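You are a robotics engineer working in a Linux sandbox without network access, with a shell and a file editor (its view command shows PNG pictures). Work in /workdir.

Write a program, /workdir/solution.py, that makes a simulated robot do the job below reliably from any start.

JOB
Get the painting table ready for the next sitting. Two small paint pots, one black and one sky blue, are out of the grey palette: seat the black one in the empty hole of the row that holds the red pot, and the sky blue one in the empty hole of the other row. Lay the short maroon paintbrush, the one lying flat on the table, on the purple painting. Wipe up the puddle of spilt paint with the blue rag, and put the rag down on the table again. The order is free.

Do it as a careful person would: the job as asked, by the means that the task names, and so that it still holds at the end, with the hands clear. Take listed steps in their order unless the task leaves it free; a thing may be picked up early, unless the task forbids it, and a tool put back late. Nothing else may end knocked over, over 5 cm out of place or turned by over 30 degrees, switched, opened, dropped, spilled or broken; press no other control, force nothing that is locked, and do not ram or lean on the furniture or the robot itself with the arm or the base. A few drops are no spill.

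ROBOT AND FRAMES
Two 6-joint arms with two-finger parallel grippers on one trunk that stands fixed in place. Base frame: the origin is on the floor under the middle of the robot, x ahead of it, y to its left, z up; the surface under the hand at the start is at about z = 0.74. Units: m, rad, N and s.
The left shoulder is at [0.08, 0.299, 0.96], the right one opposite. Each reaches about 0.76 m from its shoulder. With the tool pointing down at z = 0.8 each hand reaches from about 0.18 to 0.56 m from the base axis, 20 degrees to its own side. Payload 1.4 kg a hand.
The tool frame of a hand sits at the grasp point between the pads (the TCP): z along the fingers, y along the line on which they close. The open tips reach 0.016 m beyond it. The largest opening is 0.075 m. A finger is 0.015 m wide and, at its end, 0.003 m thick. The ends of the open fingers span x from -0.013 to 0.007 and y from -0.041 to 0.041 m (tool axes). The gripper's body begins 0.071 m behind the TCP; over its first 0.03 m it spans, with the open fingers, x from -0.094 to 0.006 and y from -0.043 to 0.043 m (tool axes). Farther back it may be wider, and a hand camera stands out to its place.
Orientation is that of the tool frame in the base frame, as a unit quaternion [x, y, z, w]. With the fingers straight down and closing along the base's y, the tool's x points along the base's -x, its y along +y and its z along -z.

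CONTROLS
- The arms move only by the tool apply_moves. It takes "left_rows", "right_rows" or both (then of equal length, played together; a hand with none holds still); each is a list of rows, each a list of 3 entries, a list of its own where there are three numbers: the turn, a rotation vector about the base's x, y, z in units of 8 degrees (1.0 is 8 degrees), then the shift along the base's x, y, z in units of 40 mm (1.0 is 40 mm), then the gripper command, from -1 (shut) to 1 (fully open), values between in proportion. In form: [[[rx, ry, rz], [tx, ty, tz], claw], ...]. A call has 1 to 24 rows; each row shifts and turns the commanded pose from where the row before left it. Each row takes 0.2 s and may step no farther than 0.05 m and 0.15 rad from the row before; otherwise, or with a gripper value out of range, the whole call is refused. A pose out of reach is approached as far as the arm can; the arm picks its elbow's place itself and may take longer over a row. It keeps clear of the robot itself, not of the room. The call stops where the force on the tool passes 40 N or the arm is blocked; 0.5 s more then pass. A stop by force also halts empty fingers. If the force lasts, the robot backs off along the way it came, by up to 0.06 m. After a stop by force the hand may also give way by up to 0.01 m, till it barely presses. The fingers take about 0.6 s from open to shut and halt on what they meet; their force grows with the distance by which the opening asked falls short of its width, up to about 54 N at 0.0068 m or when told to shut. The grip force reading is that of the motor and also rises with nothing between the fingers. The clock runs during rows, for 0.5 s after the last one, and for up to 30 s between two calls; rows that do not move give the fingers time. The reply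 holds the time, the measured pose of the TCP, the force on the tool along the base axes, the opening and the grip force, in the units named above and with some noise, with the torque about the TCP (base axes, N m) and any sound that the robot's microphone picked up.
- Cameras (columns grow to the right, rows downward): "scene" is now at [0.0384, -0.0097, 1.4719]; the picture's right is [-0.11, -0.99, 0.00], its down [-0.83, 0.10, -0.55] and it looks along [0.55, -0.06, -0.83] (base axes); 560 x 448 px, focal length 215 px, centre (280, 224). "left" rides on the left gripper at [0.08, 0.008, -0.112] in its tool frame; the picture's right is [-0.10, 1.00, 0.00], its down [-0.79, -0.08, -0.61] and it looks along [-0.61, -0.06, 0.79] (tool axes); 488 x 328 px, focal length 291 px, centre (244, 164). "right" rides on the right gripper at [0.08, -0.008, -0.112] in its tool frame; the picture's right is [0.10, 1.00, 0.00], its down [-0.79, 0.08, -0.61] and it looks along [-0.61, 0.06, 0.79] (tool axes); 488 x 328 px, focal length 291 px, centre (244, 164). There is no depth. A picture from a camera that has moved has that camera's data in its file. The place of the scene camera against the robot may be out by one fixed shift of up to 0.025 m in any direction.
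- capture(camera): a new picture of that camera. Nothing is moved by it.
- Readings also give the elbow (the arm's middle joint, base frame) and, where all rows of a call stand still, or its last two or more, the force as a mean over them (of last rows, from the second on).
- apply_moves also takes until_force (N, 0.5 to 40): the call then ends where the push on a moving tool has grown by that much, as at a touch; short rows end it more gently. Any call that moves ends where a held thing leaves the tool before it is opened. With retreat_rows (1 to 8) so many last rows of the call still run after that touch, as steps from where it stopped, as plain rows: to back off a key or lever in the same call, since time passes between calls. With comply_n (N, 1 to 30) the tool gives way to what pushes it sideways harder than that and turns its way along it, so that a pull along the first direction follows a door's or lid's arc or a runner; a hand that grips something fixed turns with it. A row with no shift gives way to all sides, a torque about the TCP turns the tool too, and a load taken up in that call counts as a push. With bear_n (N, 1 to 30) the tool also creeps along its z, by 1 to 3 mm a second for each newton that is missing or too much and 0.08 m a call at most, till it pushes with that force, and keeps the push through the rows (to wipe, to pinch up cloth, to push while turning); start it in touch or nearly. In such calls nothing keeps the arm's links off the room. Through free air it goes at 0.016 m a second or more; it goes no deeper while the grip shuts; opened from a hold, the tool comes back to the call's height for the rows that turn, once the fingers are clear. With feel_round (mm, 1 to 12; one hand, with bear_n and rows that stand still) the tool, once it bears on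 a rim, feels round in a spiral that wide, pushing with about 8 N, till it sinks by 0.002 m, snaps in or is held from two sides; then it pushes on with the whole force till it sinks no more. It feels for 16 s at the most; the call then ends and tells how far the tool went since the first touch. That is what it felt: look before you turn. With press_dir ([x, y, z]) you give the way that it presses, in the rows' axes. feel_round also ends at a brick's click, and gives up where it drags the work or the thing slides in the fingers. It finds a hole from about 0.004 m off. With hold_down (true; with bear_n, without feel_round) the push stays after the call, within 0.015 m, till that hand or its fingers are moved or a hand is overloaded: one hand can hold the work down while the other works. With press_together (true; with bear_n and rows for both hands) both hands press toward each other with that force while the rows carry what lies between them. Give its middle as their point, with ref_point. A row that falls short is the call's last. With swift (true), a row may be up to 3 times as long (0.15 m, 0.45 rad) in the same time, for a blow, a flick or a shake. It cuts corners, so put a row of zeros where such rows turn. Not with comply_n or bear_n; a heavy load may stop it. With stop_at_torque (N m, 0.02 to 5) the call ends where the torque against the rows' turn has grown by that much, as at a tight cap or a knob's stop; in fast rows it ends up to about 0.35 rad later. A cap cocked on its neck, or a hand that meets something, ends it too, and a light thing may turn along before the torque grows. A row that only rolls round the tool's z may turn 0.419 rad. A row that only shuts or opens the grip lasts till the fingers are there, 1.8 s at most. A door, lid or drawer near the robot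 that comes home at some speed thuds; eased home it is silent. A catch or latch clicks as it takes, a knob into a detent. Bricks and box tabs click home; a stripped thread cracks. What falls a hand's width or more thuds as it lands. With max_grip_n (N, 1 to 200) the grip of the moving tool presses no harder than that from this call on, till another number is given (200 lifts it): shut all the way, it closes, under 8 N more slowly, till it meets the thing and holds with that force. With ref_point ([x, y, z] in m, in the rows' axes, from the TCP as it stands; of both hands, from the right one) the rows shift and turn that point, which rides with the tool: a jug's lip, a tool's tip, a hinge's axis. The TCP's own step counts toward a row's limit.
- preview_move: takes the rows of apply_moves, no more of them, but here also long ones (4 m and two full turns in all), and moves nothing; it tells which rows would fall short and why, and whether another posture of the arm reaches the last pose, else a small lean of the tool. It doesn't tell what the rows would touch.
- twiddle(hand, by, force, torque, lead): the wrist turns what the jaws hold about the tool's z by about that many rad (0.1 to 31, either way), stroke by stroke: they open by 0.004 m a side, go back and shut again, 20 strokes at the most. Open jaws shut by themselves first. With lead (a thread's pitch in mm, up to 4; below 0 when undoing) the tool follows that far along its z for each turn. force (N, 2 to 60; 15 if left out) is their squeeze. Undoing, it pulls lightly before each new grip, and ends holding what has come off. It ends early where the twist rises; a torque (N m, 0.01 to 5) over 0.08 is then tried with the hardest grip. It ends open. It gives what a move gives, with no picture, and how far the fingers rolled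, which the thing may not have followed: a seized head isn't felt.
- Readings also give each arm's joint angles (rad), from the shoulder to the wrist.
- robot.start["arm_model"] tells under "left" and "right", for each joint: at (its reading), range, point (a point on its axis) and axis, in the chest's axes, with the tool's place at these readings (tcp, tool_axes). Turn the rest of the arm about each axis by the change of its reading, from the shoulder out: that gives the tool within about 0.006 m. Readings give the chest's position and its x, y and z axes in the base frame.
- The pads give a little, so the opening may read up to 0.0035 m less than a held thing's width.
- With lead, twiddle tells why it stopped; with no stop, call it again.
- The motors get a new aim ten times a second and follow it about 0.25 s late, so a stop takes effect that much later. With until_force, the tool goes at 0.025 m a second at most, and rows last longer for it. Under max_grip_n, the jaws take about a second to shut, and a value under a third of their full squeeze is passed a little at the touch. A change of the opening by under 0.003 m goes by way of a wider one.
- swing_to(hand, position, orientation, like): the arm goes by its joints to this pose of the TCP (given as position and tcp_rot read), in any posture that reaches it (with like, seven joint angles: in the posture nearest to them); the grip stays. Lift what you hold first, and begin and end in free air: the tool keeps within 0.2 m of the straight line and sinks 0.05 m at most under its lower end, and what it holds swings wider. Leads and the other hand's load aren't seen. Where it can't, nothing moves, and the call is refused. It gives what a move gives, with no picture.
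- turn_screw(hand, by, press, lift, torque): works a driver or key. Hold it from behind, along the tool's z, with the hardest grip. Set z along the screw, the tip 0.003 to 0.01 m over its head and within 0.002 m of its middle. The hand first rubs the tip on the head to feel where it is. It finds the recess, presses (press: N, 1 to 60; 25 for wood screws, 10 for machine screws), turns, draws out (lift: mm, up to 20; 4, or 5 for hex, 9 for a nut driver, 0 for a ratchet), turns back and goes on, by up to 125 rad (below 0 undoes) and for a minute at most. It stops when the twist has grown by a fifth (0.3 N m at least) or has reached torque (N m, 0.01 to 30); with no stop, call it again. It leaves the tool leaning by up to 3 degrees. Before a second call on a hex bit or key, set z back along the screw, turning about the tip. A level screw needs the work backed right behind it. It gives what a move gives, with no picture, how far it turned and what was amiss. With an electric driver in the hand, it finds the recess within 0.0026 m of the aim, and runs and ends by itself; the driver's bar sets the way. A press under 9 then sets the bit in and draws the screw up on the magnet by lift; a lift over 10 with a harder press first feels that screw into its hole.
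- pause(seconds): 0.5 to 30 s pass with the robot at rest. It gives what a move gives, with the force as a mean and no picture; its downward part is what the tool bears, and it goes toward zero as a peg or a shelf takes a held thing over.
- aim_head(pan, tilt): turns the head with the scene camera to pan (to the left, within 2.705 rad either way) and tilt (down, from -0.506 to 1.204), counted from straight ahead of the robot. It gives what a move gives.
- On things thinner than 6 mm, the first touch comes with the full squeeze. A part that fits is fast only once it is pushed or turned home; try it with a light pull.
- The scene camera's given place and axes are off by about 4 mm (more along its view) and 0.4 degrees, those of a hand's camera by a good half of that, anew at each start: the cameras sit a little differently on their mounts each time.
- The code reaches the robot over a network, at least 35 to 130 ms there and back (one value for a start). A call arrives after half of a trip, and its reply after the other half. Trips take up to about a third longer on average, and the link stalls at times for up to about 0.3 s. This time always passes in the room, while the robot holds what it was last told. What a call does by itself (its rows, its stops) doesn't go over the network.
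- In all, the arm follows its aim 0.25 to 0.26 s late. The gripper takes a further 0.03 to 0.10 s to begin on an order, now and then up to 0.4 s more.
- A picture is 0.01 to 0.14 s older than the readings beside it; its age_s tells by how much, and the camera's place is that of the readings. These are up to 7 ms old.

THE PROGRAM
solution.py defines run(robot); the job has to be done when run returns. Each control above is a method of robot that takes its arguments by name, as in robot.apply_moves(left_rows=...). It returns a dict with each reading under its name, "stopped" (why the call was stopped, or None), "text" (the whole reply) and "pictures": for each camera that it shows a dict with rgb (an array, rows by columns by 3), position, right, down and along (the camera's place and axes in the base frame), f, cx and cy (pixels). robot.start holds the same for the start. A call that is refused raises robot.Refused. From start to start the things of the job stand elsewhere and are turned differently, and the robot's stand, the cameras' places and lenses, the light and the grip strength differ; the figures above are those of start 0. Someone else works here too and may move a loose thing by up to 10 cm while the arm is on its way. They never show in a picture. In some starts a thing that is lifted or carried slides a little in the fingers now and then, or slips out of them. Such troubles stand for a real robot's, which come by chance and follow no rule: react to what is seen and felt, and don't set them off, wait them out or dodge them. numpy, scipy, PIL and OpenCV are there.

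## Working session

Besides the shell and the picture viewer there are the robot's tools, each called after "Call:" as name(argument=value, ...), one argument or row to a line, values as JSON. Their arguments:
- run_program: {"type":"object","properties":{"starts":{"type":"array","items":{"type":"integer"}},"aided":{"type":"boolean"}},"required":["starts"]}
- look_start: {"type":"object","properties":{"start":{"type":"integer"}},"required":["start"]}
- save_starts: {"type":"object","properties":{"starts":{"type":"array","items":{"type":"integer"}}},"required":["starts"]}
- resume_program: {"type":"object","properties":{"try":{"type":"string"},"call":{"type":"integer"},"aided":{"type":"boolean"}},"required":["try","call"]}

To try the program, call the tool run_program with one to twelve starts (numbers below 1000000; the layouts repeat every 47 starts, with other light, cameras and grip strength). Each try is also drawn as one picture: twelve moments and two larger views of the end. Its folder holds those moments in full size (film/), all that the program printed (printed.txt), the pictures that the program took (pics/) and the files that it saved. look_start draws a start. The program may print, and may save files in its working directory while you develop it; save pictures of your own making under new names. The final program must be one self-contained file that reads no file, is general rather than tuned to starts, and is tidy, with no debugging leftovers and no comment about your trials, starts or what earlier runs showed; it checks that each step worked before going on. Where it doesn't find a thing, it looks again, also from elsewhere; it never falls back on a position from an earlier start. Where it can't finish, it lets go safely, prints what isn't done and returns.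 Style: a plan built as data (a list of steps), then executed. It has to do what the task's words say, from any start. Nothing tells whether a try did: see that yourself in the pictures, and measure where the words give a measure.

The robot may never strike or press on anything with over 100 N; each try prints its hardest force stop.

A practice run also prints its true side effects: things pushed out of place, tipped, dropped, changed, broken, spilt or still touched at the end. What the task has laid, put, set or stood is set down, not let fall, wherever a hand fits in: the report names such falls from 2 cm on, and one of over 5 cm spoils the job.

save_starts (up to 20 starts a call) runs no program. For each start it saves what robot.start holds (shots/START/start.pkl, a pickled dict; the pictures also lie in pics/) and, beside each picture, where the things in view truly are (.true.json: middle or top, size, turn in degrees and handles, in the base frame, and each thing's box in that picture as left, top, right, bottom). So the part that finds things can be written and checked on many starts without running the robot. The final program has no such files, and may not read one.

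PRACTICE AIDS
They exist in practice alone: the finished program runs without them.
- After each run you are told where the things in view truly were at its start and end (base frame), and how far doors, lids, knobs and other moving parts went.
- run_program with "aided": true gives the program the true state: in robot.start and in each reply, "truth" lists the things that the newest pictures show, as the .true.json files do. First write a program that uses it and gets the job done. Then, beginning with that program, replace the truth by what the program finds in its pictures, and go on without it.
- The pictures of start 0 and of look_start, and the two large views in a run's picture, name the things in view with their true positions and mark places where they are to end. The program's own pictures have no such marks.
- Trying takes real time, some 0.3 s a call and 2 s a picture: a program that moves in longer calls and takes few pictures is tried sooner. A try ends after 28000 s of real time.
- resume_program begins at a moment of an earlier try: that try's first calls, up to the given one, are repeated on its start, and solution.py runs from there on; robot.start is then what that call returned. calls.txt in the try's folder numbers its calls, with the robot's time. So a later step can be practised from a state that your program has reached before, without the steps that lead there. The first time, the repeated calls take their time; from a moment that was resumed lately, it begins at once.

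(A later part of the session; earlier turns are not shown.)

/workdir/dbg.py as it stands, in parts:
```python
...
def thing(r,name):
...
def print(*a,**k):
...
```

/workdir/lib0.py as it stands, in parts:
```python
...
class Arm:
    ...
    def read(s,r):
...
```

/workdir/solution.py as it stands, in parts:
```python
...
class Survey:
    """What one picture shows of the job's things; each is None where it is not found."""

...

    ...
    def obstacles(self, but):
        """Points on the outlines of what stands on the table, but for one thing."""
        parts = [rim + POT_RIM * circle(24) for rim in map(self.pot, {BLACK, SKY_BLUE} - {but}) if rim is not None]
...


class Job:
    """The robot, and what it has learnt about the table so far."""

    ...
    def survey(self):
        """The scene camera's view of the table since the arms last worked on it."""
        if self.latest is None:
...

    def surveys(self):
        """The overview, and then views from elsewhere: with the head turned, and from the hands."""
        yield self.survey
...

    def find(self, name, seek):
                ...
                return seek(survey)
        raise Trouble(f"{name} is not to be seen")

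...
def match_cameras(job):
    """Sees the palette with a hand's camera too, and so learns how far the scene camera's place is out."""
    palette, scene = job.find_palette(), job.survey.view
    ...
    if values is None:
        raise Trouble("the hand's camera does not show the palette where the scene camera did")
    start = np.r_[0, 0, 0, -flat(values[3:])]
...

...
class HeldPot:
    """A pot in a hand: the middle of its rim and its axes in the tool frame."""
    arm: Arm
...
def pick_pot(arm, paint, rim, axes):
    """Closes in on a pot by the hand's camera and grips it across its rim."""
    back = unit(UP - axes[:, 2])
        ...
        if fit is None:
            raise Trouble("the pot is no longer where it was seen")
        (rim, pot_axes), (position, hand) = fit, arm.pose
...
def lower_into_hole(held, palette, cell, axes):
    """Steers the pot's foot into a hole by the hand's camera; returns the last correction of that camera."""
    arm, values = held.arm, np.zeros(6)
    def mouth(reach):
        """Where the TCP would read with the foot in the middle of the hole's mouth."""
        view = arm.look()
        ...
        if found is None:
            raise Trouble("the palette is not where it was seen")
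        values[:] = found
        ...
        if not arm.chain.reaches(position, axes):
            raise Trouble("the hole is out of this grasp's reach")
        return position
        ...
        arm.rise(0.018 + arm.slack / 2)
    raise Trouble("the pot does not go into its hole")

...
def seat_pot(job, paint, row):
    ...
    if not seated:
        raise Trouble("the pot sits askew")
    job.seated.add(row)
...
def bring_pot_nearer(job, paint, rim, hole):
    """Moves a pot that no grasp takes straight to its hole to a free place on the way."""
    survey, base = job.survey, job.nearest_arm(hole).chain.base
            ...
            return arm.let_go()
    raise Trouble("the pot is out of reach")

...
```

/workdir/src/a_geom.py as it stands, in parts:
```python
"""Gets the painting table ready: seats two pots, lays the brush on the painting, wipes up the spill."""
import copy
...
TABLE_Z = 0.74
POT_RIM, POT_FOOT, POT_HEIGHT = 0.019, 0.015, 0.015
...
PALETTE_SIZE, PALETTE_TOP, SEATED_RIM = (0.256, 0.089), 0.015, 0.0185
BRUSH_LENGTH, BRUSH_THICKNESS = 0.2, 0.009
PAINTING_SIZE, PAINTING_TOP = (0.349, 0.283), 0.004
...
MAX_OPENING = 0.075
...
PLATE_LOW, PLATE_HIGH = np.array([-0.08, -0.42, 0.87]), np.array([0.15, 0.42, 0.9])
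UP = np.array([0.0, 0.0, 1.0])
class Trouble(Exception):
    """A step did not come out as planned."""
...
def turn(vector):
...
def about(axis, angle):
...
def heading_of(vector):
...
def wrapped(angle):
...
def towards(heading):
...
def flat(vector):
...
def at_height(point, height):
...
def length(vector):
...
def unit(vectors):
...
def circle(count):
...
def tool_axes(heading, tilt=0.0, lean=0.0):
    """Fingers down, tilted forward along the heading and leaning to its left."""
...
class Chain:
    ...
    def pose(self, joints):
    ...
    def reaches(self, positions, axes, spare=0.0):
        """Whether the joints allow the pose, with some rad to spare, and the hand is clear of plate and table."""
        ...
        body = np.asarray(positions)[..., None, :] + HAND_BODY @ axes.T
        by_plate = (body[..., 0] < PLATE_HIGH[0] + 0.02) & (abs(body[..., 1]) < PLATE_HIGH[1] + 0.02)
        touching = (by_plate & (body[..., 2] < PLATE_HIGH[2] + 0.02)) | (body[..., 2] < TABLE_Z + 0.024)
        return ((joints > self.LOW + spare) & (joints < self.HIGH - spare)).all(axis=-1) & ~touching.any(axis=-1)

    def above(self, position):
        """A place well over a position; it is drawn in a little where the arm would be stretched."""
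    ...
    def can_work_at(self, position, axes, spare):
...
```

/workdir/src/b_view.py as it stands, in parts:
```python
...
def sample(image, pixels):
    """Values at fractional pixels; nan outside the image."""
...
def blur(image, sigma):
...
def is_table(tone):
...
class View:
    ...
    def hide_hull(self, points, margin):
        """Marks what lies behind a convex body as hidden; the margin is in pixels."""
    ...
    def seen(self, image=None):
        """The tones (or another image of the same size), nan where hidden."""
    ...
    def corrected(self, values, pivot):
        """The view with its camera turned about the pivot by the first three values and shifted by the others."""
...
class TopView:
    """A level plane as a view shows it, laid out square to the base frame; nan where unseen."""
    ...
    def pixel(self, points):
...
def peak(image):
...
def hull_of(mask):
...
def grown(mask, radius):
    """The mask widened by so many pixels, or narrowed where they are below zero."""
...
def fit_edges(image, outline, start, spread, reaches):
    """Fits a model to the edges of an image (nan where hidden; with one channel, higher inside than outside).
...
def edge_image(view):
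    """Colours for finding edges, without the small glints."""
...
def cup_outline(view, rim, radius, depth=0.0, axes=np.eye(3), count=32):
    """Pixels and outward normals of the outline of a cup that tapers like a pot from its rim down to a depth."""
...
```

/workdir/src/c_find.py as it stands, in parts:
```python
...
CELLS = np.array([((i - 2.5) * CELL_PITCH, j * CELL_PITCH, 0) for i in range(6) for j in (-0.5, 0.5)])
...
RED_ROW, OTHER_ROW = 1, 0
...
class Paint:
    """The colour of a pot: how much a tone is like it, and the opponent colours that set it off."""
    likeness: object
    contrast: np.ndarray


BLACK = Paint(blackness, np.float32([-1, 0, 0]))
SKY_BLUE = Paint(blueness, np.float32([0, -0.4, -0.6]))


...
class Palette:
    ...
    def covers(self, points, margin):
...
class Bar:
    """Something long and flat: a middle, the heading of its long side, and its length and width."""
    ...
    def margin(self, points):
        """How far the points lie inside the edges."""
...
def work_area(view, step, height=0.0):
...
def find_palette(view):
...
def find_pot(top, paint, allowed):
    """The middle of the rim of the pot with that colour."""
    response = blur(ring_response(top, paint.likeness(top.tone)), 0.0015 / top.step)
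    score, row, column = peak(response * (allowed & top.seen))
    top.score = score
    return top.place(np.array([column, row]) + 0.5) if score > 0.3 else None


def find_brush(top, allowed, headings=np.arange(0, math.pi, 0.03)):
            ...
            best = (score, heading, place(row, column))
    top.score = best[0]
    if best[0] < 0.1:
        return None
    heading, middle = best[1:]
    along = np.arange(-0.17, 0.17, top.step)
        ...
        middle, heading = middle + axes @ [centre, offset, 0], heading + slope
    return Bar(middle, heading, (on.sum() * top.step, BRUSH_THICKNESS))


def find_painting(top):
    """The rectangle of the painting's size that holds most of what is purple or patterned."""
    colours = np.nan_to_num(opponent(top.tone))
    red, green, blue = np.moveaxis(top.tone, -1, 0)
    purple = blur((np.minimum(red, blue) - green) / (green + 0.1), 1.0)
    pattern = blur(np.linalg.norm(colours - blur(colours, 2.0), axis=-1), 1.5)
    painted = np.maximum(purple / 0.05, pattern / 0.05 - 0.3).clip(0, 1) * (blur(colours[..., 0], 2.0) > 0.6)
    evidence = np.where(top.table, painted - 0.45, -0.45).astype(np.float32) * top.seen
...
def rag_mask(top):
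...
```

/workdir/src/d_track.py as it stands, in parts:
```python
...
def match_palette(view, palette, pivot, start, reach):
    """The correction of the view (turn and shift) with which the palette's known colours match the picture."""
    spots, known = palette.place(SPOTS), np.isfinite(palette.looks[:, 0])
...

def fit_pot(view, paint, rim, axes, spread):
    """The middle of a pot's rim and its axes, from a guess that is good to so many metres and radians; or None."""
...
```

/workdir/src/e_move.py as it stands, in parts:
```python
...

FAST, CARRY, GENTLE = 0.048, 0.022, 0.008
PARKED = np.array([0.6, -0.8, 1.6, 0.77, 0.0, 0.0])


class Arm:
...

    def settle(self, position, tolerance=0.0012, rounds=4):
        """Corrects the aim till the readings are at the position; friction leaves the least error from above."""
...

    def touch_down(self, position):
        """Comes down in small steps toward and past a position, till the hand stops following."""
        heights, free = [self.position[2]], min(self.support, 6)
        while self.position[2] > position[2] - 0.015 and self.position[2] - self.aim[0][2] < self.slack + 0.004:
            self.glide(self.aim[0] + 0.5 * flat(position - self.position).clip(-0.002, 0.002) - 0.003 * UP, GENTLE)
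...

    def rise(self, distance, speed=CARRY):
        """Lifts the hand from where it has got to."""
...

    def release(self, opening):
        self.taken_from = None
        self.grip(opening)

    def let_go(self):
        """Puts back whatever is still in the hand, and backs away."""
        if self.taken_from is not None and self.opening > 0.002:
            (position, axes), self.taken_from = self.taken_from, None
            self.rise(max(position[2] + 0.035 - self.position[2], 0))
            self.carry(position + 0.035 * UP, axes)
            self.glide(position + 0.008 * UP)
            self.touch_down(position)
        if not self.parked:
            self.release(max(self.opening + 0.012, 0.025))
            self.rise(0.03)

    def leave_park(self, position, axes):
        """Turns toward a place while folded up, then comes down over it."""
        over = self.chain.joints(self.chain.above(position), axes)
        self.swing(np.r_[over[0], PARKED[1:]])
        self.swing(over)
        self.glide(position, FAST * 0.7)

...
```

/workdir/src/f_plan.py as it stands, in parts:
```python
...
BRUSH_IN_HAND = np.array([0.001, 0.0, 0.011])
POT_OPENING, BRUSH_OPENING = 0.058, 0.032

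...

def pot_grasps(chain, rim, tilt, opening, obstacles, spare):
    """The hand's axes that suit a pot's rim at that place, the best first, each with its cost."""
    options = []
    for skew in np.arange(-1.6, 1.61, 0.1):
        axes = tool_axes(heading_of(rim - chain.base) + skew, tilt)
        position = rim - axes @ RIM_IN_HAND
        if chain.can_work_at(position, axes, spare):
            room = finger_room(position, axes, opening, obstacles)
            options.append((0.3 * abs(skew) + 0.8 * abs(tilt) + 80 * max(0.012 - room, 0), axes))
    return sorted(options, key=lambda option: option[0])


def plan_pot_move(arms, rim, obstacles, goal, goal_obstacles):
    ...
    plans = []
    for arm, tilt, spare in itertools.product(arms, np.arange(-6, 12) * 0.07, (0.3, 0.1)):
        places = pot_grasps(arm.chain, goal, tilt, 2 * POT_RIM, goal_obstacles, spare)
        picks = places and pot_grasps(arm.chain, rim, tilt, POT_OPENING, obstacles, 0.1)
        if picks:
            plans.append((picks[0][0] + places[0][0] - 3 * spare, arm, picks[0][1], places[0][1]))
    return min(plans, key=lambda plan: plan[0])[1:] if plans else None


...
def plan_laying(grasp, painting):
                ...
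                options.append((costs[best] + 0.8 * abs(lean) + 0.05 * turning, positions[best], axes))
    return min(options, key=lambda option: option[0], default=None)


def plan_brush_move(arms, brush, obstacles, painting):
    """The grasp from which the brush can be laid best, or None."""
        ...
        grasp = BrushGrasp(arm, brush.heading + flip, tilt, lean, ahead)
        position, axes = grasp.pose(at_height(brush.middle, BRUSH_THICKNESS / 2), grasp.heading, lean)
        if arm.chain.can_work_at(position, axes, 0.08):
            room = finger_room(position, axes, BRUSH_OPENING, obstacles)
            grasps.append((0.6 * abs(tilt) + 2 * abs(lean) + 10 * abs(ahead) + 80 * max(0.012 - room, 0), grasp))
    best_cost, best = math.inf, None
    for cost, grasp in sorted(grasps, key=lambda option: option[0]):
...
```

View /workdir/tmp/a.png

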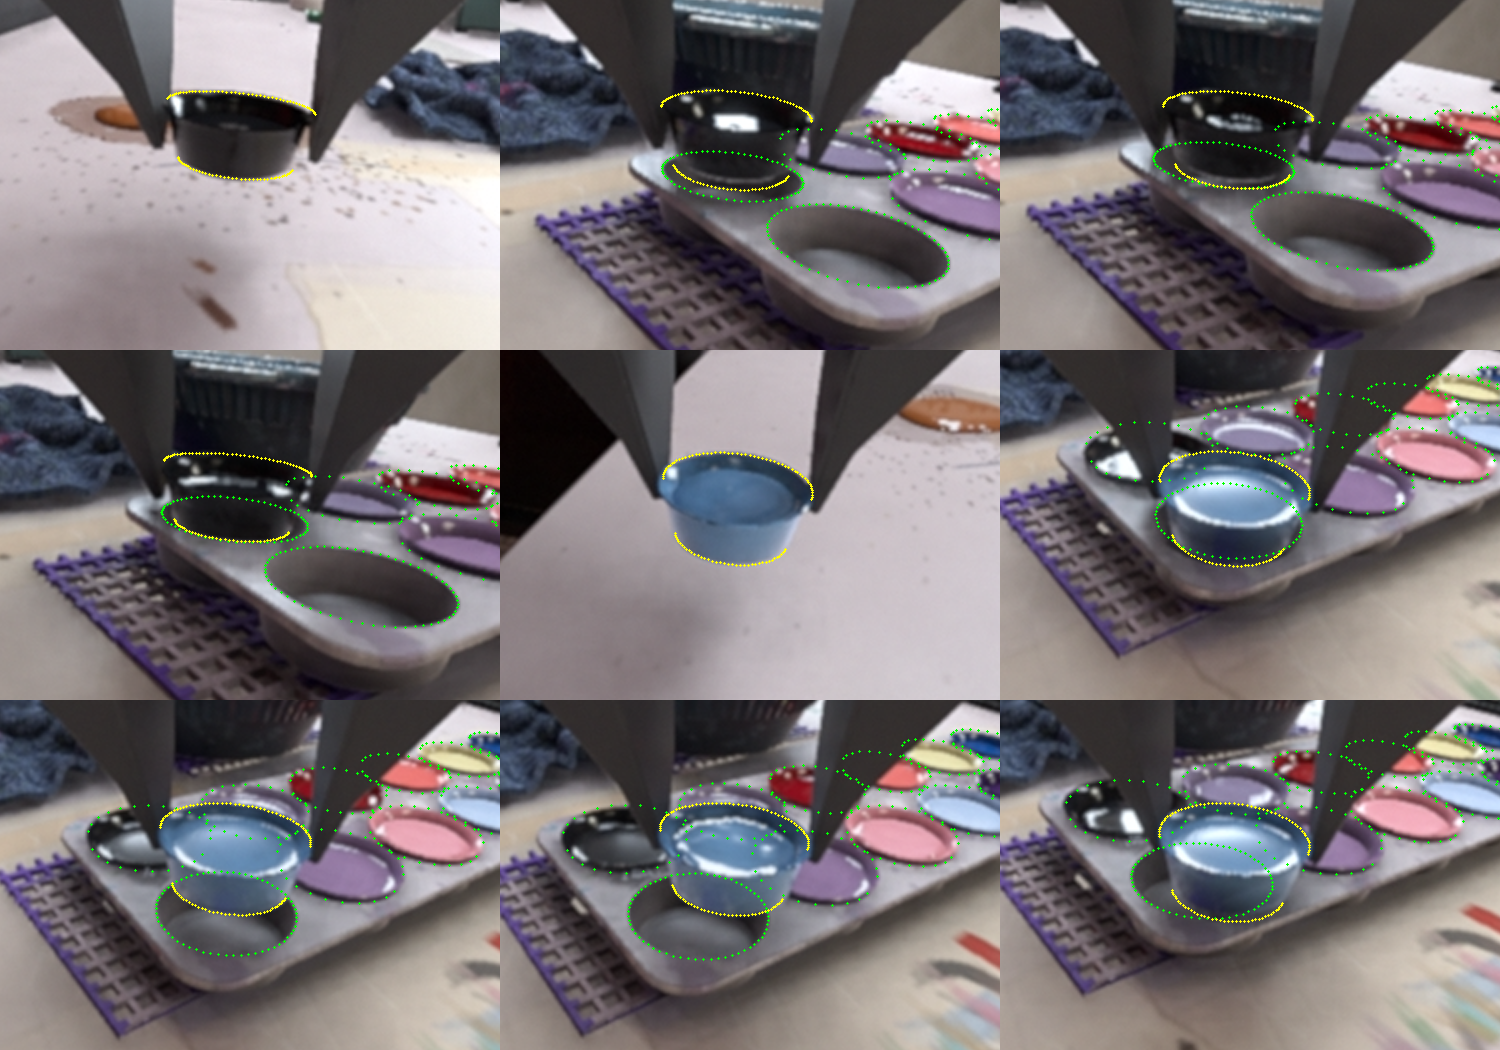

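```bash
cd /workdir && cp -r src src_old1 && python - <<'E'
def sub(f,a,b,n=1):
    s=open(f).read(); assert s.count(a)>=1,(f,a); open(f,'w').write(s.replace(a,b) if n==0 else s.replace(a,b,n))
g='src/a_geom.py'
sub(g,'''        by_plate = (body[..., 0] < PLATE_HIGH[0] + 0.02) & (abs(body[..., 1]) < PLATE_HIGH[1] + 0.02)
        touching = (by_plate & (body[..., 2] < PLATE_HIGH[2] + 0.02)) | (body[..., 2] < TABLE_Z + 0.024)
''','''        by_plate = (np.where([False, True, False], abs(body), body) < PLATE_HIGH + 0.008 + 0.12 * spare).all(axis=-1)
        touching = by_plate | (body[..., 2] < TABLE_Z + 0.014 + 0.1 * min(spare, 0.1))
''')
c='src/c_find.py'
sub(c,'''    """The colour of a pot: how much a tone is like it, and the opponent colours that set it off."""
    likeness: object
    contrast: np.ndarray


BLACK = Paint(blackness, np.float32([-1, 0, 0]))
SKY_BLUE = Paint(blueness, np.float32([0, -0.4, -0.6]))
''','''    """The colour of a pot: how much a tone is like it, the opponent colours that set it off, and a sure response."""
    likeness: object
    contrast: np.ndarray
    sure: float


BLACK = Paint(blackness, np.float32([-1, 0, 0]), 0.7)
SKY_BLUE = Paint(blueness, np.float32([0, -0.4, -0.6]), 0.6)
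''')
sub(c,'''    """The middle of the rim of the pot with that colour."""
    response = blur(ring_response(top, paint.likeness(top.tone)), 0.0015 / top.step)
    score, row, column = peak(response * (allowed & top.seen))
    top.score = score
    return top.place(np.array([column, row]) + 0.5) if score > 0.3 else None
''','''    """How well the likeliest place shows a pot of that colour, and the middle of its rim."""
    response = blur(ring_response(top, paint.likeness(top.tone)), 0.0015 / top.step)
    score, row, column = peak(response * (allowed & top.seen))
    return score, top.place(np.array([column, row]) + 0.5)
''')
sub(c,'''    top.score = best[0]
    if best[0] < 0.1:
        return None
''','''    top.score = best[0]
    if best[0] < 0.12:
        return None
''')
sub(c,'''    return Bar(middle, heading, (on.sum() * top.step, BRUSH_THICKNESS))
''','''    return Bar(middle, heading, (on.sum() * top.step, BRUSH_THICKNESS))


def whole_brush(top, part):
    """The brush of which a part shows; the rest is where that part runs out of sight."""
    beyond = Bar(part.middle, part.heading, (part.size[0] + 0.03, 0)).ends()
    hidden = np.isnan(sample(top.tone, top.pixel(beyond))[:, 0]).astype(float)
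    shift = (hidden[1] - hidden[0]) * max(BRUSH_LENGTH - part.size[0], 0) / 2
    return Bar(part.middle + shift * towards(part.heading), part.heading, (BRUSH_LENGTH, BRUSH_THICKNESS))
''')
open(c,'a').write('''

def find_drops(top):
    """Where a close view shows the strong brown of paint that is still wet."""
    red, green, blue = np.moveaxis(np.nan_to_num(blur(top.tone, 0.0006 / top.step)), -1, 0)
    brown = (red - green > 0.17 * red) & (green - blue > 0.12 * red) & (red > 0.25)
    return grown(grown(grown(grown(brown, 0.002 / top.step), -0.002 / top.step), -0.001 / top.step), 0.001 / top.step)
''')
t='src/d_track.py'
s=open(t).read(); s=s[:s.index('def fit_pot')]+'''def locate_pot(view, paint, near, reach, lean=0.05):
    """The middle of the rim and the axes of a pot within reach of a place that leans by about so much, or None."""
    top = TopView(view, near, reach + 0.035, 0.0015, near[2] - TABLE_Z)
    score, rim = find_pot(top, paint, top.near(near, reach))
    radius = view.f * POT_RIM / length(rim - view.origin)
    values, in_sight, on_edge = fit_edges(
        edge_image(view) @ paint.contrast, lambda v: cup_outline(view, rim + v[:3], POT_RIM, 0, turn([*v[3:], 0]), 96),
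        np.zeros(5), np.repeat([0.012, lean], (3, 2)), np.geomspace(max(0.4 * radius, 4), 2, 7))
    view.info = (score, in_sight.sum(), on_edge.sum())
    if score < 0.3 or on_edge.sum() < max(25, 0.5 * in_sight.sum()):
        return None
    return rim + values[:3], turn([*values[3:], 0])


def locate_brush(view, brush, grip):
    """The brush moved sideways and turned onto the line that the view shows at the grip's place, or None."""
    top = TopView(view, grip, 0.13, 0.0015, brush.middle[2] - TABLE_Z)
    line = find_brush(top, top.seen, brush.heading + np.arange(-0.24, 0.25, 0.03))
    view.info = (top.score, line)
    if line is None or line.margin(grip) < -0.03 or abs((grip - line.middle) @ towards(line.heading)) > line.size[0] / 2:
        return None
    along = towards(line.heading)
    return Bar(line.middle + along * ((brush.middle - line.middle) @ along), line.heading, brush.size)
'''
open(t,'w').write(s)
m='src/e_move.py'
sub(m,'''    def touch_down(self, position):
        """Comes down in small steps toward and past a position, till the hand stops following."""
        heights, free = [self.position[2]], min(self.support, 6)
        while self.position[2] > position[2] - 0.015 and''','''    def touch_down(self, position, past=0.015):
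        """Comes down in small steps toward and at most so far past a position, till the hand stops following."""
        heights, free = [self.position[2]], min(self.support, 6)
        while self.position[2] > position[2] - past and''')
sub(m,'''    def rise(self, distance, speed=CARRY):''','''    def ease(self):
        """Takes most of the pressure off what the hand has come down on."""
        self.glide(flat(self.aim[0]) + max(self.position[2] - 0.3 * self.slack, self.aim[0][2]) * UP, 2 * GENTLE)

    def rise(self, distance, speed=CARRY):''')
sub(m,'''    def release(self, opening):
        self.taken_from = None
        self.grip(opening)

    def let_go(self):
        """Puts back whatever is still in the hand, and backs away."""
        if self.taken_from is not None and self.opening > 0.002:
            (position, axes), self.taken_from = self.taken_from, None
            self.rise(max(position[2] + 0.035 - self.position[2], 0))
            self.carry(position + 0.035 * UP, axes)
            self.glide(position + 0.008 * UP)
            self.touch_down(position)
        if not self.parked:
            self.release(max(self.opening + 0.012, 0.025))
            self.rise(0.03)
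''','''    def release(self, opening):
        """Opens the fingers and lifts them clear."""
        self.taken_from = None
        self.grip(opening)
        self.rise(0.03)

    def set_down(self, position, axes):
        """Carries what the hand holds to a place, low over the table, and lowers it till it bears."""
        self.rise(max(position[2] + LIFT - self.position[2], 0))
        self.carry(position + LIFT * UP, axes)
        self.settle(position + 0.008 * UP, 0.003, 1)
        self.touch_down(position)
        self.ease()

    def let_go(self):
        """Puts back whatever is still in the hand, and backs away."""
        place, self.taken_from = self.taken_from, None
        if place is not None and self.opening > 0.0015:
            self.set_down(*place)
        if not self.parked:
            self.release(max(self.opening + 0.012, 0.025))
''')
sub(m,"FAST, CARRY, GENTLE = 0.048, 0.022, 0.008\n","FAST, CARRY, GENTLE = 0.048, 0.022, 0.008\nLIFT = 0.036\n")
p='src/f_plan.py'
sub(p,'''def pot_grasps(chain, rim, tilt, opening, obstacles, spare):
    """The hand's axes that suit a pot's rim at that place, the best first, each with its cost."""
    options = []
    for skew in np.arange(-1.6, 1.61, 0.1):
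        axes = tool_axes(heading_of(rim - chain.base) + skew, tilt)
        position = rim - axes @ RIM_IN_HAND
        if chain.can_work_at(position, axes, spare):
            room = finger_room(position, axes, opening, obstacles)
            options.append((0.3 * abs(skew) + 0.8 * abs(tilt) + 80 * max(0.012 - room, 0), axes))
    return sorted(options, key=lambda option: option[0])
''','''def cheapest(options):
    return min(options, key=lambda option: option[0], default=None)


def tightness(chain, position, axes):
    """A cost for working near the limits of the arm; infinite beyond them."""
    if not chain.can_work_at(position, axes, 0.08):
        return math.inf
    return 0.5 * (not chain.can_work_at(position, axes, 0.17)) + 0.15 * (not chain.can_work_at(position, axes, 0.28))


def pot_grasp(chain, rim, tilt, opening, obstacles):
    """The cost and the axes of the hand that best suit a pot's rim at that place."""
    options = []
    for skew in np.arange(-1.6, 1.61, 0.1):
        axes = tool_axes(heading_of(rim - chain.base) + skew, tilt)
        position = rim - axes @ RIM_IN_HAND
        cost = tightness(chain, position, axes) + 0.3 * abs(skew) + 0.8 * abs(tilt)
        if cost < math.inf:
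            cost += 80 * max(0.012 - finger_room(position, axes, opening, obstacles), 0)
        options.append((cost, axes))
    return cheapest(options)
''')
sub(p,'''    for arm, tilt, spare in itertools.product(arms, np.arange(-6, 12) * 0.07, (0.3, 0.1)):
        places = pot_grasps(arm.chain, goal, tilt, 2 * POT_RIM, goal_obstacles, spare)
        picks = places and pot_grasps(arm.chain, rim, tilt, POT_OPENING, obstacles, 0.1)
        if picks:
            plans.append((picks[0][0] + places[0][0] - 3 * spare, arm, picks[0][1], places[0][1]))
    return min(plans, key=lambda plan: plan[0])[1:] if plans else None
''','''    for arm, tilt in itertools.product(arms, np.arange(-6, 13) * 0.07):
        place_cost, place_axes = pot_grasp(arm.chain, goal, tilt, 2 * POT_RIM, goal_obstacles)
        pick_cost, pick_axes = pot_grasp(arm.chain, rim, tilt, POT_OPENING, obstacles)
        plans.append((pick_cost + place_cost, arm, pick_axes, place_axes))
    best = cheapest(plans)
    return best[1:] if best[0] < math.inf else None
''')
sub(p,"    return min(options, key=lambda option: option[0], default=None)\n\n\ndef plan_brush_move","    return cheapest(options)\n\n\ndef plan_brush_move")
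sub(p,'''        position, axes = grasp.pose(at_height(brush.middle, BRUSH_THICKNESS / 2), grasp.heading, lean)
        if arm.chain.can_work_at(position, axes, 0.08):
            room = finger_room(position, axes, BRUSH_OPENING, obstacles)
            grasps.append((0.6 * abs(tilt) + 2 * abs(lean) + 10 * abs(ahead) + 80 * max(0.012 - room, 0), grasp))
''','''        position, axes = grasp.pose(brush.middle, grasp.heading, lean)
        cost = tightness(arm.chain, position, axes) + 0.6 * abs(tilt) + 2 * abs(lean) + 10 * abs(ahead)
        if cost < math.inf:
            grasps.append((cost + 80 * max(0.012 - finger_room(position, axes, BRUSH_OPENING, obstacles), 0), grasp))
''')
sub(p,"POT_OPENING, BRUSH_OPENING = 0.058, 0.032","POT_OPENING, BRUSH_OPENING, RAG_OPENING = 0.058, 0.032, 0.052\nPINCH_HEIGHT = 0.017")
open(p,'a').write('''

def plan_strokes(spill, heading):
    """The corners of a path that goes to and fro over the spill, first along a heading and then across it."""
    corners = []
    for along, across in ((towards(heading), towards(heading + math.pi / 2)),
                          (towards(heading + math.pi / 2), towards(heading))):
        forward, sideways = spill @ along, spill @ across
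        lanes = np.linspace(sideways.max() + 0.005, sideways.min() - 0.005, round(np.ptp(sideways) / 0.025) + 2)
        for index, lane in enumerate(lanes):
            near = forward[abs(sideways - lane) < 0.025]
            ends = (near.max() + 0.012, near.min() - 0.02) if len(near) else ()
            corners += [at_height(end * along + lane * across, PINCH_HEIGHT) for end in ends[::-1 if index % 2 else 1]]
    return np.array(corners)


def wiping_axes(chain, spill):
    """The most upright axes with which the hand reaches all over the spill, or None."""
    heading = heading_of(spill.mean(axis=0) - chain.base)
    corners = plan_strokes(spill, heading)
    options = [tool_axes(heading, tilt) for tilt in sorted(np.arange(-5, 9) * 0.1, key=abs)]
    return next((axes for axes in options if chain.reaches(np.r_[corners, corners + LIFT * UP], axes, 0.08).all()), None)


def plan_pinch(arm, top, rag):
    """The cost and the hand's pose for pinching the rag as far inside its edges as the arm reaches with ease."""
    depths = ndimage.distance_transform_edt(rag) * top.step
    spots = at_height((0, 0), PINCH_HEIGHT) + flat(top.points[depths > 0.016])
    if not len(spots):
        return math.inf, None, None
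    heading, options = heading_of(spots.mean(axis=0) - arm.chain.base), []
    costs = 25 * np.maximum(0.05 - depths[depths > 0.016], 0) + 3 * np.linalg.norm(spots - spots.mean(axis=0), axis=1)
    for tilt, spare in itertools.product(np.arange(-3, 10) * 0.095, (0.2, 0.08)):
        axes = tool_axes(heading, tilt)
        allowed = arm.chain.reaches(spots, axes, spare) & arm.chain.reaches(spots + 0.05 * UP, axes, spare)
        totals = np.where(allowed, costs + 0.8 * abs(tilt) - 2 * spare, np.inf)
        options.append((totals.min(), spots[np.argmin(totals)], axes))
    return cheapest(options)
''')
E
cat > src/g_job.py <<'E'


# ---------------------------------------------------------------- keeping track of the table

class Survey:
    """What one picture shows of the job's things; each is None where it is not found."""

    def __init__(self, job, view, overview=None):
        self.job, self.view, self.overview = job, view, overview or self
        self.pots = {}

    @cached_property
    def top(self):
        return work_area(self.view, 0.0025, BRUSH_THICKNESS / 2)

    @cached_property
    def palette(self):
        palette, job = find_palette(self.view), self.job
        if palette:
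            job.holes = job.holes or {row: hole_in_row(palette, row)[0] for row in (RED_ROW, OTHER_ROW)}
            palette.empty = tuple(cell for row, cell in job.holes.items() if row not in job.seated)
        return palette

    @cached_property
    def painting(self):
        return find_painting(work_area(self.view, 0.003, PAINTING_TOP))

    @cached_property
    def rag(self):
        mask = rag_mask(self.top)
        return (self.top, mask) if mask.sum() * self.top.step ** 2 > 0.004 else None

    def open_table(self, top):
        """The table within reach, without the palette and the rag."""
        free = top.table & np.any([top.near(arm.chain.base, 0.74) for arm in self.job.arms], axis=0)
        if self.overview.palette:
            free &= ~self.overview.palette.covers(top.points, 0.0)
        return free & ~grown(rag_mask(top), 0.008 / top.step)

    def bare_table(self, top):
        """The open table without the painting."""
        painting = self.overview.painting
        return self.open_table(top) & (painting is None or painting.margin(top.points) < -0.006)

    @cached_property
    def brush(self):
        part = find_brush(self.top, self.open_table(self.top))
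        return part and whole_brush(self.top, part)

    @cached_property
    def puddle(self):
        return find_puddle(self.top, self.bare_table(self.top))

    def pot(self, paint):
        """The middle of the rim of a pot that is not yet seated: on the table, or else on the palette."""
        if paint not in self.pots:
            top, palette = work_area(self.view, 0.002, POT_HEIGHT), self.overview.palette
            score, rim = find_pot(top, paint, self.open_table(top))
            if score < paint.sure and palette:
                top = TopView(self.view, palette.middle, 0.18, 0.002, SEATED_RIM + 0.005)
                taken = [top.near(palette.cell(i), 0.012) for i in range(len(CELLS)) if i not in palette.empty]
                score, rim = find_pot(top, paint, palette.covers(top.points, 0.01) & ~np.any(taken, axis=0))
            self.pots[paint] = rim if score > 0.75 * paint.sure else None
        return self.pots[paint]

    def obstacles(self, but):
        """Points on the outlines of what stands on the table, but for one thing."""
        paints = [paint for paint, row in ((BLACK, RED_ROW), (SKY_BLUE, OTHER_ROW)) if row not in self.job.seated]
        parts = [rim + POT_RIM * circle(24) for rim in map(self.pot, set(paints) - {but}) if rim is not None]
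        if self.palette:
            parts.append(self.top.points[self.palette.covers(self.top.points, 0.003)][::3])
        if self.brush and but != "brush":
            parts.append(np.linspace(*self.brush.ends(), 40))
        if self.rag:
            parts.append(self.top.points[self.rag[1]][::5])
        return np.concatenate(parts + [np.zeros((0, 3))])


class Job:
    """The robot, and what it has learnt about the table so far."""

    def __init__(self, robot):
        self.robot, self.readings = robot, dict(robot.start)
        self.arms = [Arm(robot, side, self.readings) for side in ("left", "right")]
        self.camera_shift, self.cameras_matched = np.zeros(3), False
        self.holes, self.seated = {}, set()
        self.puddle, self.spill = None, None
        self.latest = None

    def look_round(self, pan, tilt):
        for arm in self.arms:
            arm.park()
        self.readings.update(self.robot.aim_head(pan=pan, tilt=tilt))
        view = scene_view({**self.readings, **self.robot.capture(camera="scene")}, self.arms)
        view.origin += self.camera_shift
        return view

    @property
    def survey(self):
        """The scene camera's view of the table since the arms last worked on it."""
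        if self.latest is None:
            self.latest = Survey(self, self.look_round(0.0, 1.0))
        return self.latest

    def surveys(self):
        """The overview, and then views from elsewhere: with the head turned, and from the hands."""
        yield self.survey
        for pan, tilt in ((0.5, 1.15), (-0.5, 1.15)):
            yield Survey(self, self.look_round(pan, tilt), self.survey)
        top = self.survey.top
        for arm, (x, inward, tilt) in itertools.product(self.arms, ((0.4, 0.5, 0.1), (0.24, 0.7, -0.3), (0.24, 0.0, -0.3))):
            position = at_height((x, arm.chain.base[1] * (1 - inward)), 0.2)
            if (top.table & top.near(position, 0.03)).any():
                arm.set_fingers(MAX_OPENING)
                arm.leave_park(position, tool_axes(0.0, tilt))
                view = arm.look()
                arm.park()
                yield Survey(self, view, self.survey)

    def find(self, name, seek):
        for survey in self.surveys():
            if seek(survey) is not None:
                return seek(survey)
        raise Trouble(f"{name} is not to be seen")

    def nearest_arm(self, point):
        return min(self.arms, key=lambda arm: length(flat(point - arm.chain.base)))


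def match_cameras(job):
    """Sees the palette with a hand's camera too, and so learns how far the scene camera's place is out."""
    palette, scene = job.find("the palette", lambda survey: survey.palette), job.survey.view
    holes = np.mean([palette.cell(cell) for cell in job.holes.values()], axis=0)
    arm = job.nearest_arm(holes)
    out = flat(holes - arm.chain.base)
    arm.set_fingers(MAX_OPENING)
    arm.leave_park(at_height(holes - unit(out) * max(length(out) - 0.52, 0.03), 0.11), tool_axes(heading_of(out), 0.4))
    values = locate_palette(arm.look(), palette, arm.position, np.zeros(6), 0.06)
    if values is None:
        raise Trouble("the hand's camera does not show the palette where the scene camera did")
    start = np.r_[0, 0, 0, -flat(values[3:])]
    palette.middle = palette.middle + start[3:]
    values, _, _ = fit_edges(edge_image(scene), lambda v: palette_outline(scene.corrected(v, palette.middle), palette),
                             start, np.array([0.002, 0.002, 0.03, 0.015, 0.015, 0.015]), (2, 2, 1.5, 1.5))
    job.camera_shift, job.cameras_matched = job.camera_shift + values[3:], True


# ---------------------------------------------------------------- the pots

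@dataclass
class HeldPot:
    """A pot in a hand: the middle of its rim and its axes in the tool frame."""
    arm: Arm
    rim: np.ndarray
    axes: np.ndarray

    def see(self, view):
        """Measures the pot anew, since it may have slid or swung between the fingers, and hides it in the view."""
        position, hand = self.arm.pose

        def moved(values):
            return self.rim + [values[0], 0, values[1]], about("y", values[2]) @ self.axes

        def outline(values):
            rim, axes = moved(values)
            return cup_outline(view, position + hand @ rim, POT_RIM, POT_HEIGHT, hand @ axes, 96)

        values, in_sight, on_edge = fit_edges(edge_image(view), outline, np.zeros(3), np.array([0.002, 0.002, 0.06]),
                                              (10, 7, 5, 3, 2, 2))
        view.info = (in_sight.sum(), on_edge.sum())
        if on_edge.sum() > 0.75 * in_sight.sum():
            self.rim, self.axes = moved(values)
        body = [self.rim + (radius * circle(12) - depth * UP) @ self.axes.T
                for radius, depth in ((POT_RIM, 0), (POT_FOOT, POT_HEIGHT))]
        view.hide_hull(position + np.concatenate(body) @ hand.T, 3)

    @property
    def foot(self):
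        return self.rim - POT_HEIGHT * self.axes[:, 2]


def pick_pot(arm, paint, rim, axes):
    """Closes in on a pot by the hand's camera and grips it across its rim."""
    back = unit(UP - axes[:, 2])
    arm.set_fingers(POT_OPENING)
    arm.leave_park(rim - axes @ RIM_IN_HAND + 0.06 * back, axes)
    for reach, gap in ((0.05, 0.018), (0.015, 0.0), (0.012, 0.0), (0.012, 0.0), (0.012, 0.0), (0.012, None)):
        fit = locate_pot(arm.look(), paint, rim, reach)
        if fit is None:
            raise Trouble("the pot is no longer where it was seen")
        (rim, pot_axes), (position, hand) = fit, arm.pose
        target = rim - hand @ RIM_IN_HAND
        miss = (target - position) @ hand
        if (abs(miss) < [0.0032, 0.005, 0.0027]).all() and target[2] - position[2] < 0.0018:
            break
        if gap is None and length(miss) > 0.005 or not arm.chain.reaches(target, axes):
            raise Trouble("the fingers do not get round the pot")
        if gap:
            arm.glide(arm.aim[0] + flat(target + 0.05 * back - position))
        if gap is not None:
            arm.settle(target + gap * back, 0.0018, 2)
    arm.close_on("the pot", 0.03, 0.042, 20)
    held = HeldPot(arm, (rim - position) @ hand * [1, 0, 1], hand.T @ pot_axes)
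    arm.rise(LIFT)
    held.see(arm.look())
    return held


def lower_into_hole(held, palette, cell, axes):
    """Steers the pot's foot into a hole by the hand's camera; returns the last correction of that camera."""
    arm, values = held.arm, np.zeros(6)

    def mouth(reach):
        """Where the TCP would read with the foot in the middle of the hole's mouth."""
        if arm.opening < 0.03:
            raise Trouble("the pot has slipped out of the fingers")
        view = arm.look()
        held.see(view)
        found = locate_palette(view, palette, arm.position, values, reach)
        if found is None:
            raise Trouble("the palette is not where it was seen")
        values[:] = found
        position = palette.cell(cell) - values[3:] - turn(values[:3]) @ arm.pose[1] @ held.foot
        if not arm.chain.reaches(position, axes):
            raise Trouble("the hole is out of this grasp's reach")
        return position

    arm.carry(palette.cell(cell) - axes @ held.foot + 0.022 * UP, axes)
    target = mouth(0.12)
    if length(flat(target - arm.position)) > 0.012:
        arm.settle(target + 0.02 * UP, 0.004, 1)
        target = mouth(0.024)
    for _ in range(3):
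        for height in (0.009, 0.005, 0.005, 0.005):
            arm.settle(target + height * UP, 0.0013, 2)
            target = mouth(0.008)
            if length(flat(target - arm.position)) < 0.002 and arm.position[2] < target[2] + 0.008:
                break
        arm.touch_down(target - 0.0025 * UP, past=0)
        target = mouth(0.008)
        if length(flat(target - arm.position)) < 0.0035 and arm.position[2] < target[2] + 0.002:
            return values
        arm.rise(0.014 + arm.slack / 2)
    raise Trouble("the pot does not go into its hole")


def press_home(arm, paint, palette, cell, values):
    """Looks at the pot in its hole, and presses on the high side of its rim for as long as it sits askew."""
    palette.empty = tuple(other for other in palette.empty if other != cell)
    seat, vantage = palette.cell(cell, SEATED_RIM), arm.aim[0]
    for _ in range(3):
        view = arm.look()
        values = locate_palette(view, palette, arm.position, values, 0.024)
        fit = values is not None and locate_pot(view.corrected(values, arm.position), paint, seat, 0.025, 0.15)
        if not fit or length(flat(fit[0] - seat)) > 0.01:
            raise Trouble("the pot is not in its hole")
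        rim, axes = fit
        if length(rim - seat) < 0.004 and axes[2, 2] > math.cos(0.14):
            return
        high = rim + 0.9 * POT_RIM * unit(UP - axes[2, 2] * axes[:, 2])
        target = high - values[3:] - turn(values[:3]) @ arm.pose[1] @ [0.001, 0, 0.0145]
        arm.grip(0, 5)
        arm.settle(target + 0.008 * UP, 0.0015, 3)
        arm.touch_down(target)
        arm.rise(0.02)
        arm.set_fingers(POT_OPENING)
        arm.glide(vantage, GENTLE)
    raise Trouble("the pot sits askew")


def seat_pot(job, paint, row):
    palette = job.find("the palette", lambda survey: survey.palette)
    rim = job.find("the pot", lambda survey: survey.pot(paint))
    cell = job.holes[row]
    goal = palette.cell(cell, SEATED_RIM + 0.007)
    neighbours = np.concatenate([palette.cell(i) + POT_RIM * circle(24) for i in range(len(CELLS)) if i != cell])
    on_palette = palette.covers(rim, 0.0)
    plan = plan_pot_move(job.arms, rim, neighbours if on_palette else job.survey.obstacles(paint), goal, neighbours)
    if plan is None:
        return bring_pot_nearer(job, paint, rim, goal)
    arm, pick_axes, seat_axes = plan
    vantage = goal + 0.035 * UP + 0.015 * unit(flat(seat_axes[:, 0]))
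    if length(flat(rim - goal)) < 0.009:
        values = np.zeros(6)
        arm.set_fingers(POT_OPENING)
        arm.leave_park(vantage, seat_axes)
    else:
        values = lower_into_hole(pick_pot(arm, paint, rim, pick_axes), palette, cell, seat_axes)
        arm.release(2 * POT_RIM + 0.007)
        arm.set_fingers(POT_OPENING)
        arm.glide(vantage - values[3:], GENTLE)
    press_home(arm, paint, palette, cell, values)
    job.seated.add(row)


def pot_is_seated(job, paint, row):
    """Whether the hand's camera has seen it seated, and the overview does not show its hole empty again."""
    palette = job.survey.palette
    if row in job.seated and palette and hole_in_row(palette, row)[1] < 0.09 and job.survey.pot(paint) is not None:
        job.seated.discard(row)
        job.latest = None
    return row in job.seated


def bring_pot_nearer(job, paint, rim, hole):
    """Moves a pot that no grasp takes straight to its hole to a free place on the way."""
    survey, base = job.survey, job.nearest_arm(hole).chain.base
    top, obstacles = survey.top, survey.obstacles(paint)
    free = survey.bare_table(top) & is_table(np.nan_to_num(top.tone)) & (warmth(top) < 0.015)
    free = grown(grown(grown(free, 2), -2), -0.04 / top.step) & top.near(base, 0.45) & (top.points[..., 0] > 0.31)
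    spots = top.points[::8, ::8][free[::8, ::8]]
    for spot in sorted(spots, key=lambda spot: length(spot - rim))[:8]:
        plan = plan_pot_move(job.arms, rim, obstacles, at_height(spot, POT_HEIGHT), obstacles)
        if plan:
            arm, pick_axes, place_axes = plan
            pick_pot(arm, paint, rim, pick_axes)
            arm.set_down(at_height(spot, arm.taken_from[0][2] - TABLE_Z), place_axes)
            return arm.release(POT_OPENING)
    raise Trouble("the pot is out of reach")


# ---------------------------------------------------------------- the brush

def pick_brush(grasp, brush):
    """Lines the fingers up with the brush by the hand's camera and grips it at the table's level."""
    arm = grasp.arm
    position, axes = grasp.pose(brush.middle, grasp.heading, grasp.lean)
    arm.set_fingers(MAX_OPENING)
    arm.leave_park(position + 0.06 * UP, axes)
    for gap in (0.025, 0.009):
        brush = locate_brush(arm.look(), brush, position + axes @ BRUSH_IN_HAND)
        if brush is None:
            raise Trouble("the brush is no longer where it was seen")
        grasp.heading += wrapped(2 * (brush.heading - grasp.heading)) / 2
        position, axes = grasp.pose(brush.middle, grasp.heading, grasp.lean)
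        if not arm.chain.reaches(position, axes):
            raise Trouble("the brush is out of this grasp's reach")
        arm.set_fingers(BRUSH_OPENING if gap < 0.02 else POT_OPENING)
        arm.carry(position + gap * UP + arm.aim[0] - arm.position, axes, 2 * GENTLE)
    arm.touch_down(position)
    arm.ease()
    arm.close_on("the brush", 0.002, 0.013, 20)
    arm.rise(LIFT)


def lay_brush(job):
    painting = job.find("the painting", lambda survey: survey.painting)
    brush = job.find("the brush", lambda survey: survey.brush)
    grasp = plan_brush_move(job.arms, brush, job.survey.obstacles("brush"), painting)
    if grasp is None:
        raise Trouble("no grasp takes the brush to the painting")
    pick_brush(grasp, brush)
    laying = plan_laying(grasp, painting)
    if laying is None:
        raise Trouble("the painting is out of this grasp's reach")
    grasp.arm.set_down(*laying[1:])
    grasp.arm.release(0.022)


def brush_is_laid(job):
    painting, brush = job.survey.painting, job.survey.brush
    return bool(painting and brush and painting.margin(brush.ends()).min() > -0.005)


# ---------------------------------------------------------------- the puddle

def mark_puddle(job):
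    """Notes the puddle's whole extent, which may be harder to see later."""
    job.puddle = job.spill = job.find("the puddle", lambda survey: survey.puddle)


def pinch_rag(job):
    """Pinches up a fold of the rag with an arm that also reaches the spill; returns the arm."""
    top, rag = job.find("the rag", lambda survey: survey.rag)
    plans = [(*plan_pinch(arm, top, rag), arm) for arm in job.arms if wiping_axes(arm.chain, job.spill) is not None]
    cost, position, axes, arm = cheapest(plans) or (math.inf, None, None, None)
    if cost == math.inf:
        raise Trouble("no arm reaches both the rag and the puddle")
    arm.set_fingers(RAG_OPENING)
    arm.leave_park(position + 0.05 * UP, axes)
    close = TopView(arm.look(), position, 0.15, 0.002, 0.01)
    under = close.near(position, 0.015) & close.seen
    arm.info = (close, rag_mask(close), under)
    if (under & ~rag_mask(close)).sum() > 0.35 * under.sum():
        raise Trouble("the rag is no longer where it was seen")
    arm.settle(position + 0.012 * UP, 0.003, 1)
    arm.touch_down(position)
    arm.close_on("the rag", 0.0015, 0.025, 200)
    return arm


def paint_left(arm, puddle):
    """The places in and round the puddle's outline where the hand's camera still shows paint."""
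    middle = puddle.mean(axis=0)
    heading = heading_of(middle - arm.chain.base)
    arm.set_fingers(MAX_OPENING)
    arm.glide(arm.chain.above(arm.aim[0]), FAST * 0.7)
    arm.carry(at_height(middle - 0.03 * towards(heading), 0.16), tool_axes(heading), FAST * 0.7)
    top = TopView(arm.look(), middle, 0.12, 0.001)
    wiped = np.zeros(top.seen.shape, bool)
    wiped[tuple(top.pixel(puddle).astype(int).clip(0, len(wiped) - 1).T[::-1])] = True
    drops = find_drops(top) & grown(hull_of(wiped), 0.035 / top.step)
    arm.info = (top, drops, hull_of(wiped))
    return top.points[drops]


def wipe_puddle(job):
    if job.puddle is None:
        mark_puddle(job)
    arm = pinch_rag(job)
    place, axes = arm.taken_from, wiping_axes(arm.chain, job.spill)
    corners = plan_strokes(job.spill, heading_of(job.spill.mean(axis=0) - arm.chain.base))
    arm.rise(0.025)
    arm.carry(corners[0] + 0.02 * UP, axes)
    arm.touch_down(corners[0])
    arm.ease()
    arm.stroke(flat(corners) + arm.aim[0][2] * UP)
    arm.set_down(*place)
    arm.release(RAG_OPENING)
    job.spill = paint_left(arm, job.puddle)


def puddle_is_gone(job):
    """Whether no more than a few drops are left; each place of the spill stands for a square millimetre by then."""
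    return job.spill is not None and len(job.spill) < 60
E
cat > src/z_run.py <<'E'


# ---------------------------------------------------------------- the plan

@dataclass
class Step:
    name: str
    do: object
    is_done: object
    arguments: tuple = ()
    tries: int = 6


PLAN = [
    Step("match the cameras on the palette", match_cameras, lambda job: job.cameras_matched, tries=2),
    Step("mark the puddle's outline", mark_puddle, lambda job: job.puddle is not None, tries=1),
    Step("seat the black pot in the red pot's row", seat_pot, pot_is_seated, (BLACK, RED_ROW)),
    Step("seat the sky blue pot in the other row", seat_pot, pot_is_seated, (SKY_BLUE, OTHER_ROW)),
    Step("lay the brush on the painting", lay_brush, brush_is_laid),
    Step("wipe up the puddle and put the rag down", wipe_puddle, puddle_is_gone, tries=5),
]


def guarded(job, name, action):
    """Runs an action; where it goes wrong, says so and frees the hands. Returns its result, or None."""
    try:
        return action()
    except (Trouble, job.robot.Refused) as trouble:
        print(f"{name}: {trouble}")
    for arm in job.arms:
        for _ in range(3):
            try:
                arm.let_go()
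                break
            except (Trouble, job.robot.Refused) as trouble:
                print(f"letting go: {trouble}")
    return None


def run(robot):
    job = Job(robot)
    tries = {step.name: step.tries for step in PLAN}

    def open_steps():
        return (step for step in PLAN if not guarded(job, step.name, lambda: step.is_done(job, *step.arguments)))

    while step := next((step for step in open_steps() if tries[step.name]), None):
        tries[step.name] -= 1
        guarded(job, step.name, lambda: step.do(job, *step.arguments))
        if not all(arm.parked for arm in job.arms):
            job.latest = None
    undone = [step.name for step in open_steps()]
    for arm in job.arms:
        guarded(job, "clear the hands", arm.park)
    print("Not done: " + "; ".join(undone) if undone else "The painting table is ready.")
E
python - <<'E'
def sub(f,a,b):
    s=open(f).read(); assert s.count(a)==1,(f,a); open(f,'w').write(s.replace(a,b))
sub('/workdir/src/e_move.py','''    def settle(self''','''    def stroke(self, corners, speed=0.018):
        """Moves at an even speed from corner to corner."""
        start, axes = self.aim
        legs = [np.linspace(a, b, math.ceil(length(b - a) / speed) + 1)[1:] for a, b in zip([start, *corners], corners)]
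        self.play([(position, axes) for position in np.concatenate(legs)])

    def settle(self''')
E
cat > tscene.py <<'E'
for f in 'a_geom b_view c_find d_hide d_track e_move f_plan g_job'.split(): exec(open(f'src/{f}.py').read())
from tools import *
import types,sys,time
np.set_printoptions(suppress=True,precision=3,linewidth=200)
def eul(R): h,l,t=Rotation.from_matrix(R@about('y',-math.pi)).as_euler('ZXY'); return 'h%.2f t%.2f l%.2f'%(h,-t,l)
for run in sorted(glob.glob('runs/007_*')):
    st=int(run.split('start')[1]); s=load(st%47); T=truth(st%47)
    t,c,p,r=[x for x in pics(run) if x[1]=='scene'][0]
    job=Job(types.SimpleNamespace(start=s)); job.readings.update(r)
    sv=Survey(job,scene_view({**job.readings,'pictures':{'scene':p}},job.arms)); job.latest=sv
    out=f'{st:2d}'
    for n,paint in (('black',BLACK),('sky blue',SKY_BLUE)):
        top=work_area(sv.view,.002,POT_HEIGHT); al=sv.open_table(top); sc,rim=find_pot(top,paint,al); s2,r2=find_pot(top,paint,al&~top.near(rim,.045))
        pal=sv.palette; top=TopView(sv.view,pal.middle,.18,.002,SEATED_RIM+.005); taken=[top.near(pal.cell(i),.012) for i in range(12) if i not in pal.empty]
        s3,_=find_pot(top,paint,pal.covers(top.points,.01)&~np.any(taken,axis=0))
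        e=length(flat(rim-T[n+' paint pot']['centre']))*1e3 if n+' paint pot' in T else -1
        out+=' | %.2f e%2.0f false %.2f pal %.2f'%(sc,e,s2,s3)
    b=sv.brush; sc=sv.top.score; tb=T.get('short maroon paintbrush')
    if b and tb: d=(b.middle-tb['centre'])@about('z',b.heading); out+=' | brush %.2f along %3.0f across %3.0f'%(sc,d[0]*1e3,d[1]*1e3)
    far=np.linalg.norm(flat(sv.top.points[:,:,None]-np.linspace(*b.ends(),20)),axis=-1).min(-1)>.02
    find_brush(sv.top,sv.open_table(sv.top)&far); out+=' false %.2f'%sv.top.score
    t0=time.time(); top,rag=sv.rag; sp=sv.puddle
    for a in job.arms:
        w=wiping_axes(a.chain,sp); cost,pos,R=plan_pinch(a,top,rag)
        if w is not None and cost<9: out+=' | %s wipe %s pinch %.2f %s %s d%.0f'%(a.side[0],eul(w),cost,eul(R),pos[:2],1e3*top.step*sample(ndimage.distance_transform_edt(rag).astype(np.float32),top.pixel(pos)))
    print(out,'%.1fs'%(time.time()-t0))
E
python tscene.py
```

```text
 1 | 1.02 e14 false 0.85 pal 0.62 | 1.01 e383 false 0.74 pal 0.91 | brush 0.45 along  -1 across  14 false 0.20 2.4sTraceback (most recent call last):
  File "/workdir/tscene.py", line 25, in <module>
    if w is not None and cost<9: out+=' | %s wipe %s pinch %.2f %s %s d%.0f'%(a.side[0],eul(w),cost,eul(R),pos[:2],1e3*top.step*sample(ndimage.distance_transform_edt(rag).astype(np.float32),top.pixel(pos)))
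                                                                                                                                ~~~~~~^^^^^^^^^^^^^^^^^^^^^^^^^^^^^^^^^^^^^^^^^^^^^^^^^^^^^^^^^^^^^^^^^^^^^^^
  File "<string>", line 11, in sample
TypeError: reshape() takes exactly 1 argument (0 given)
```

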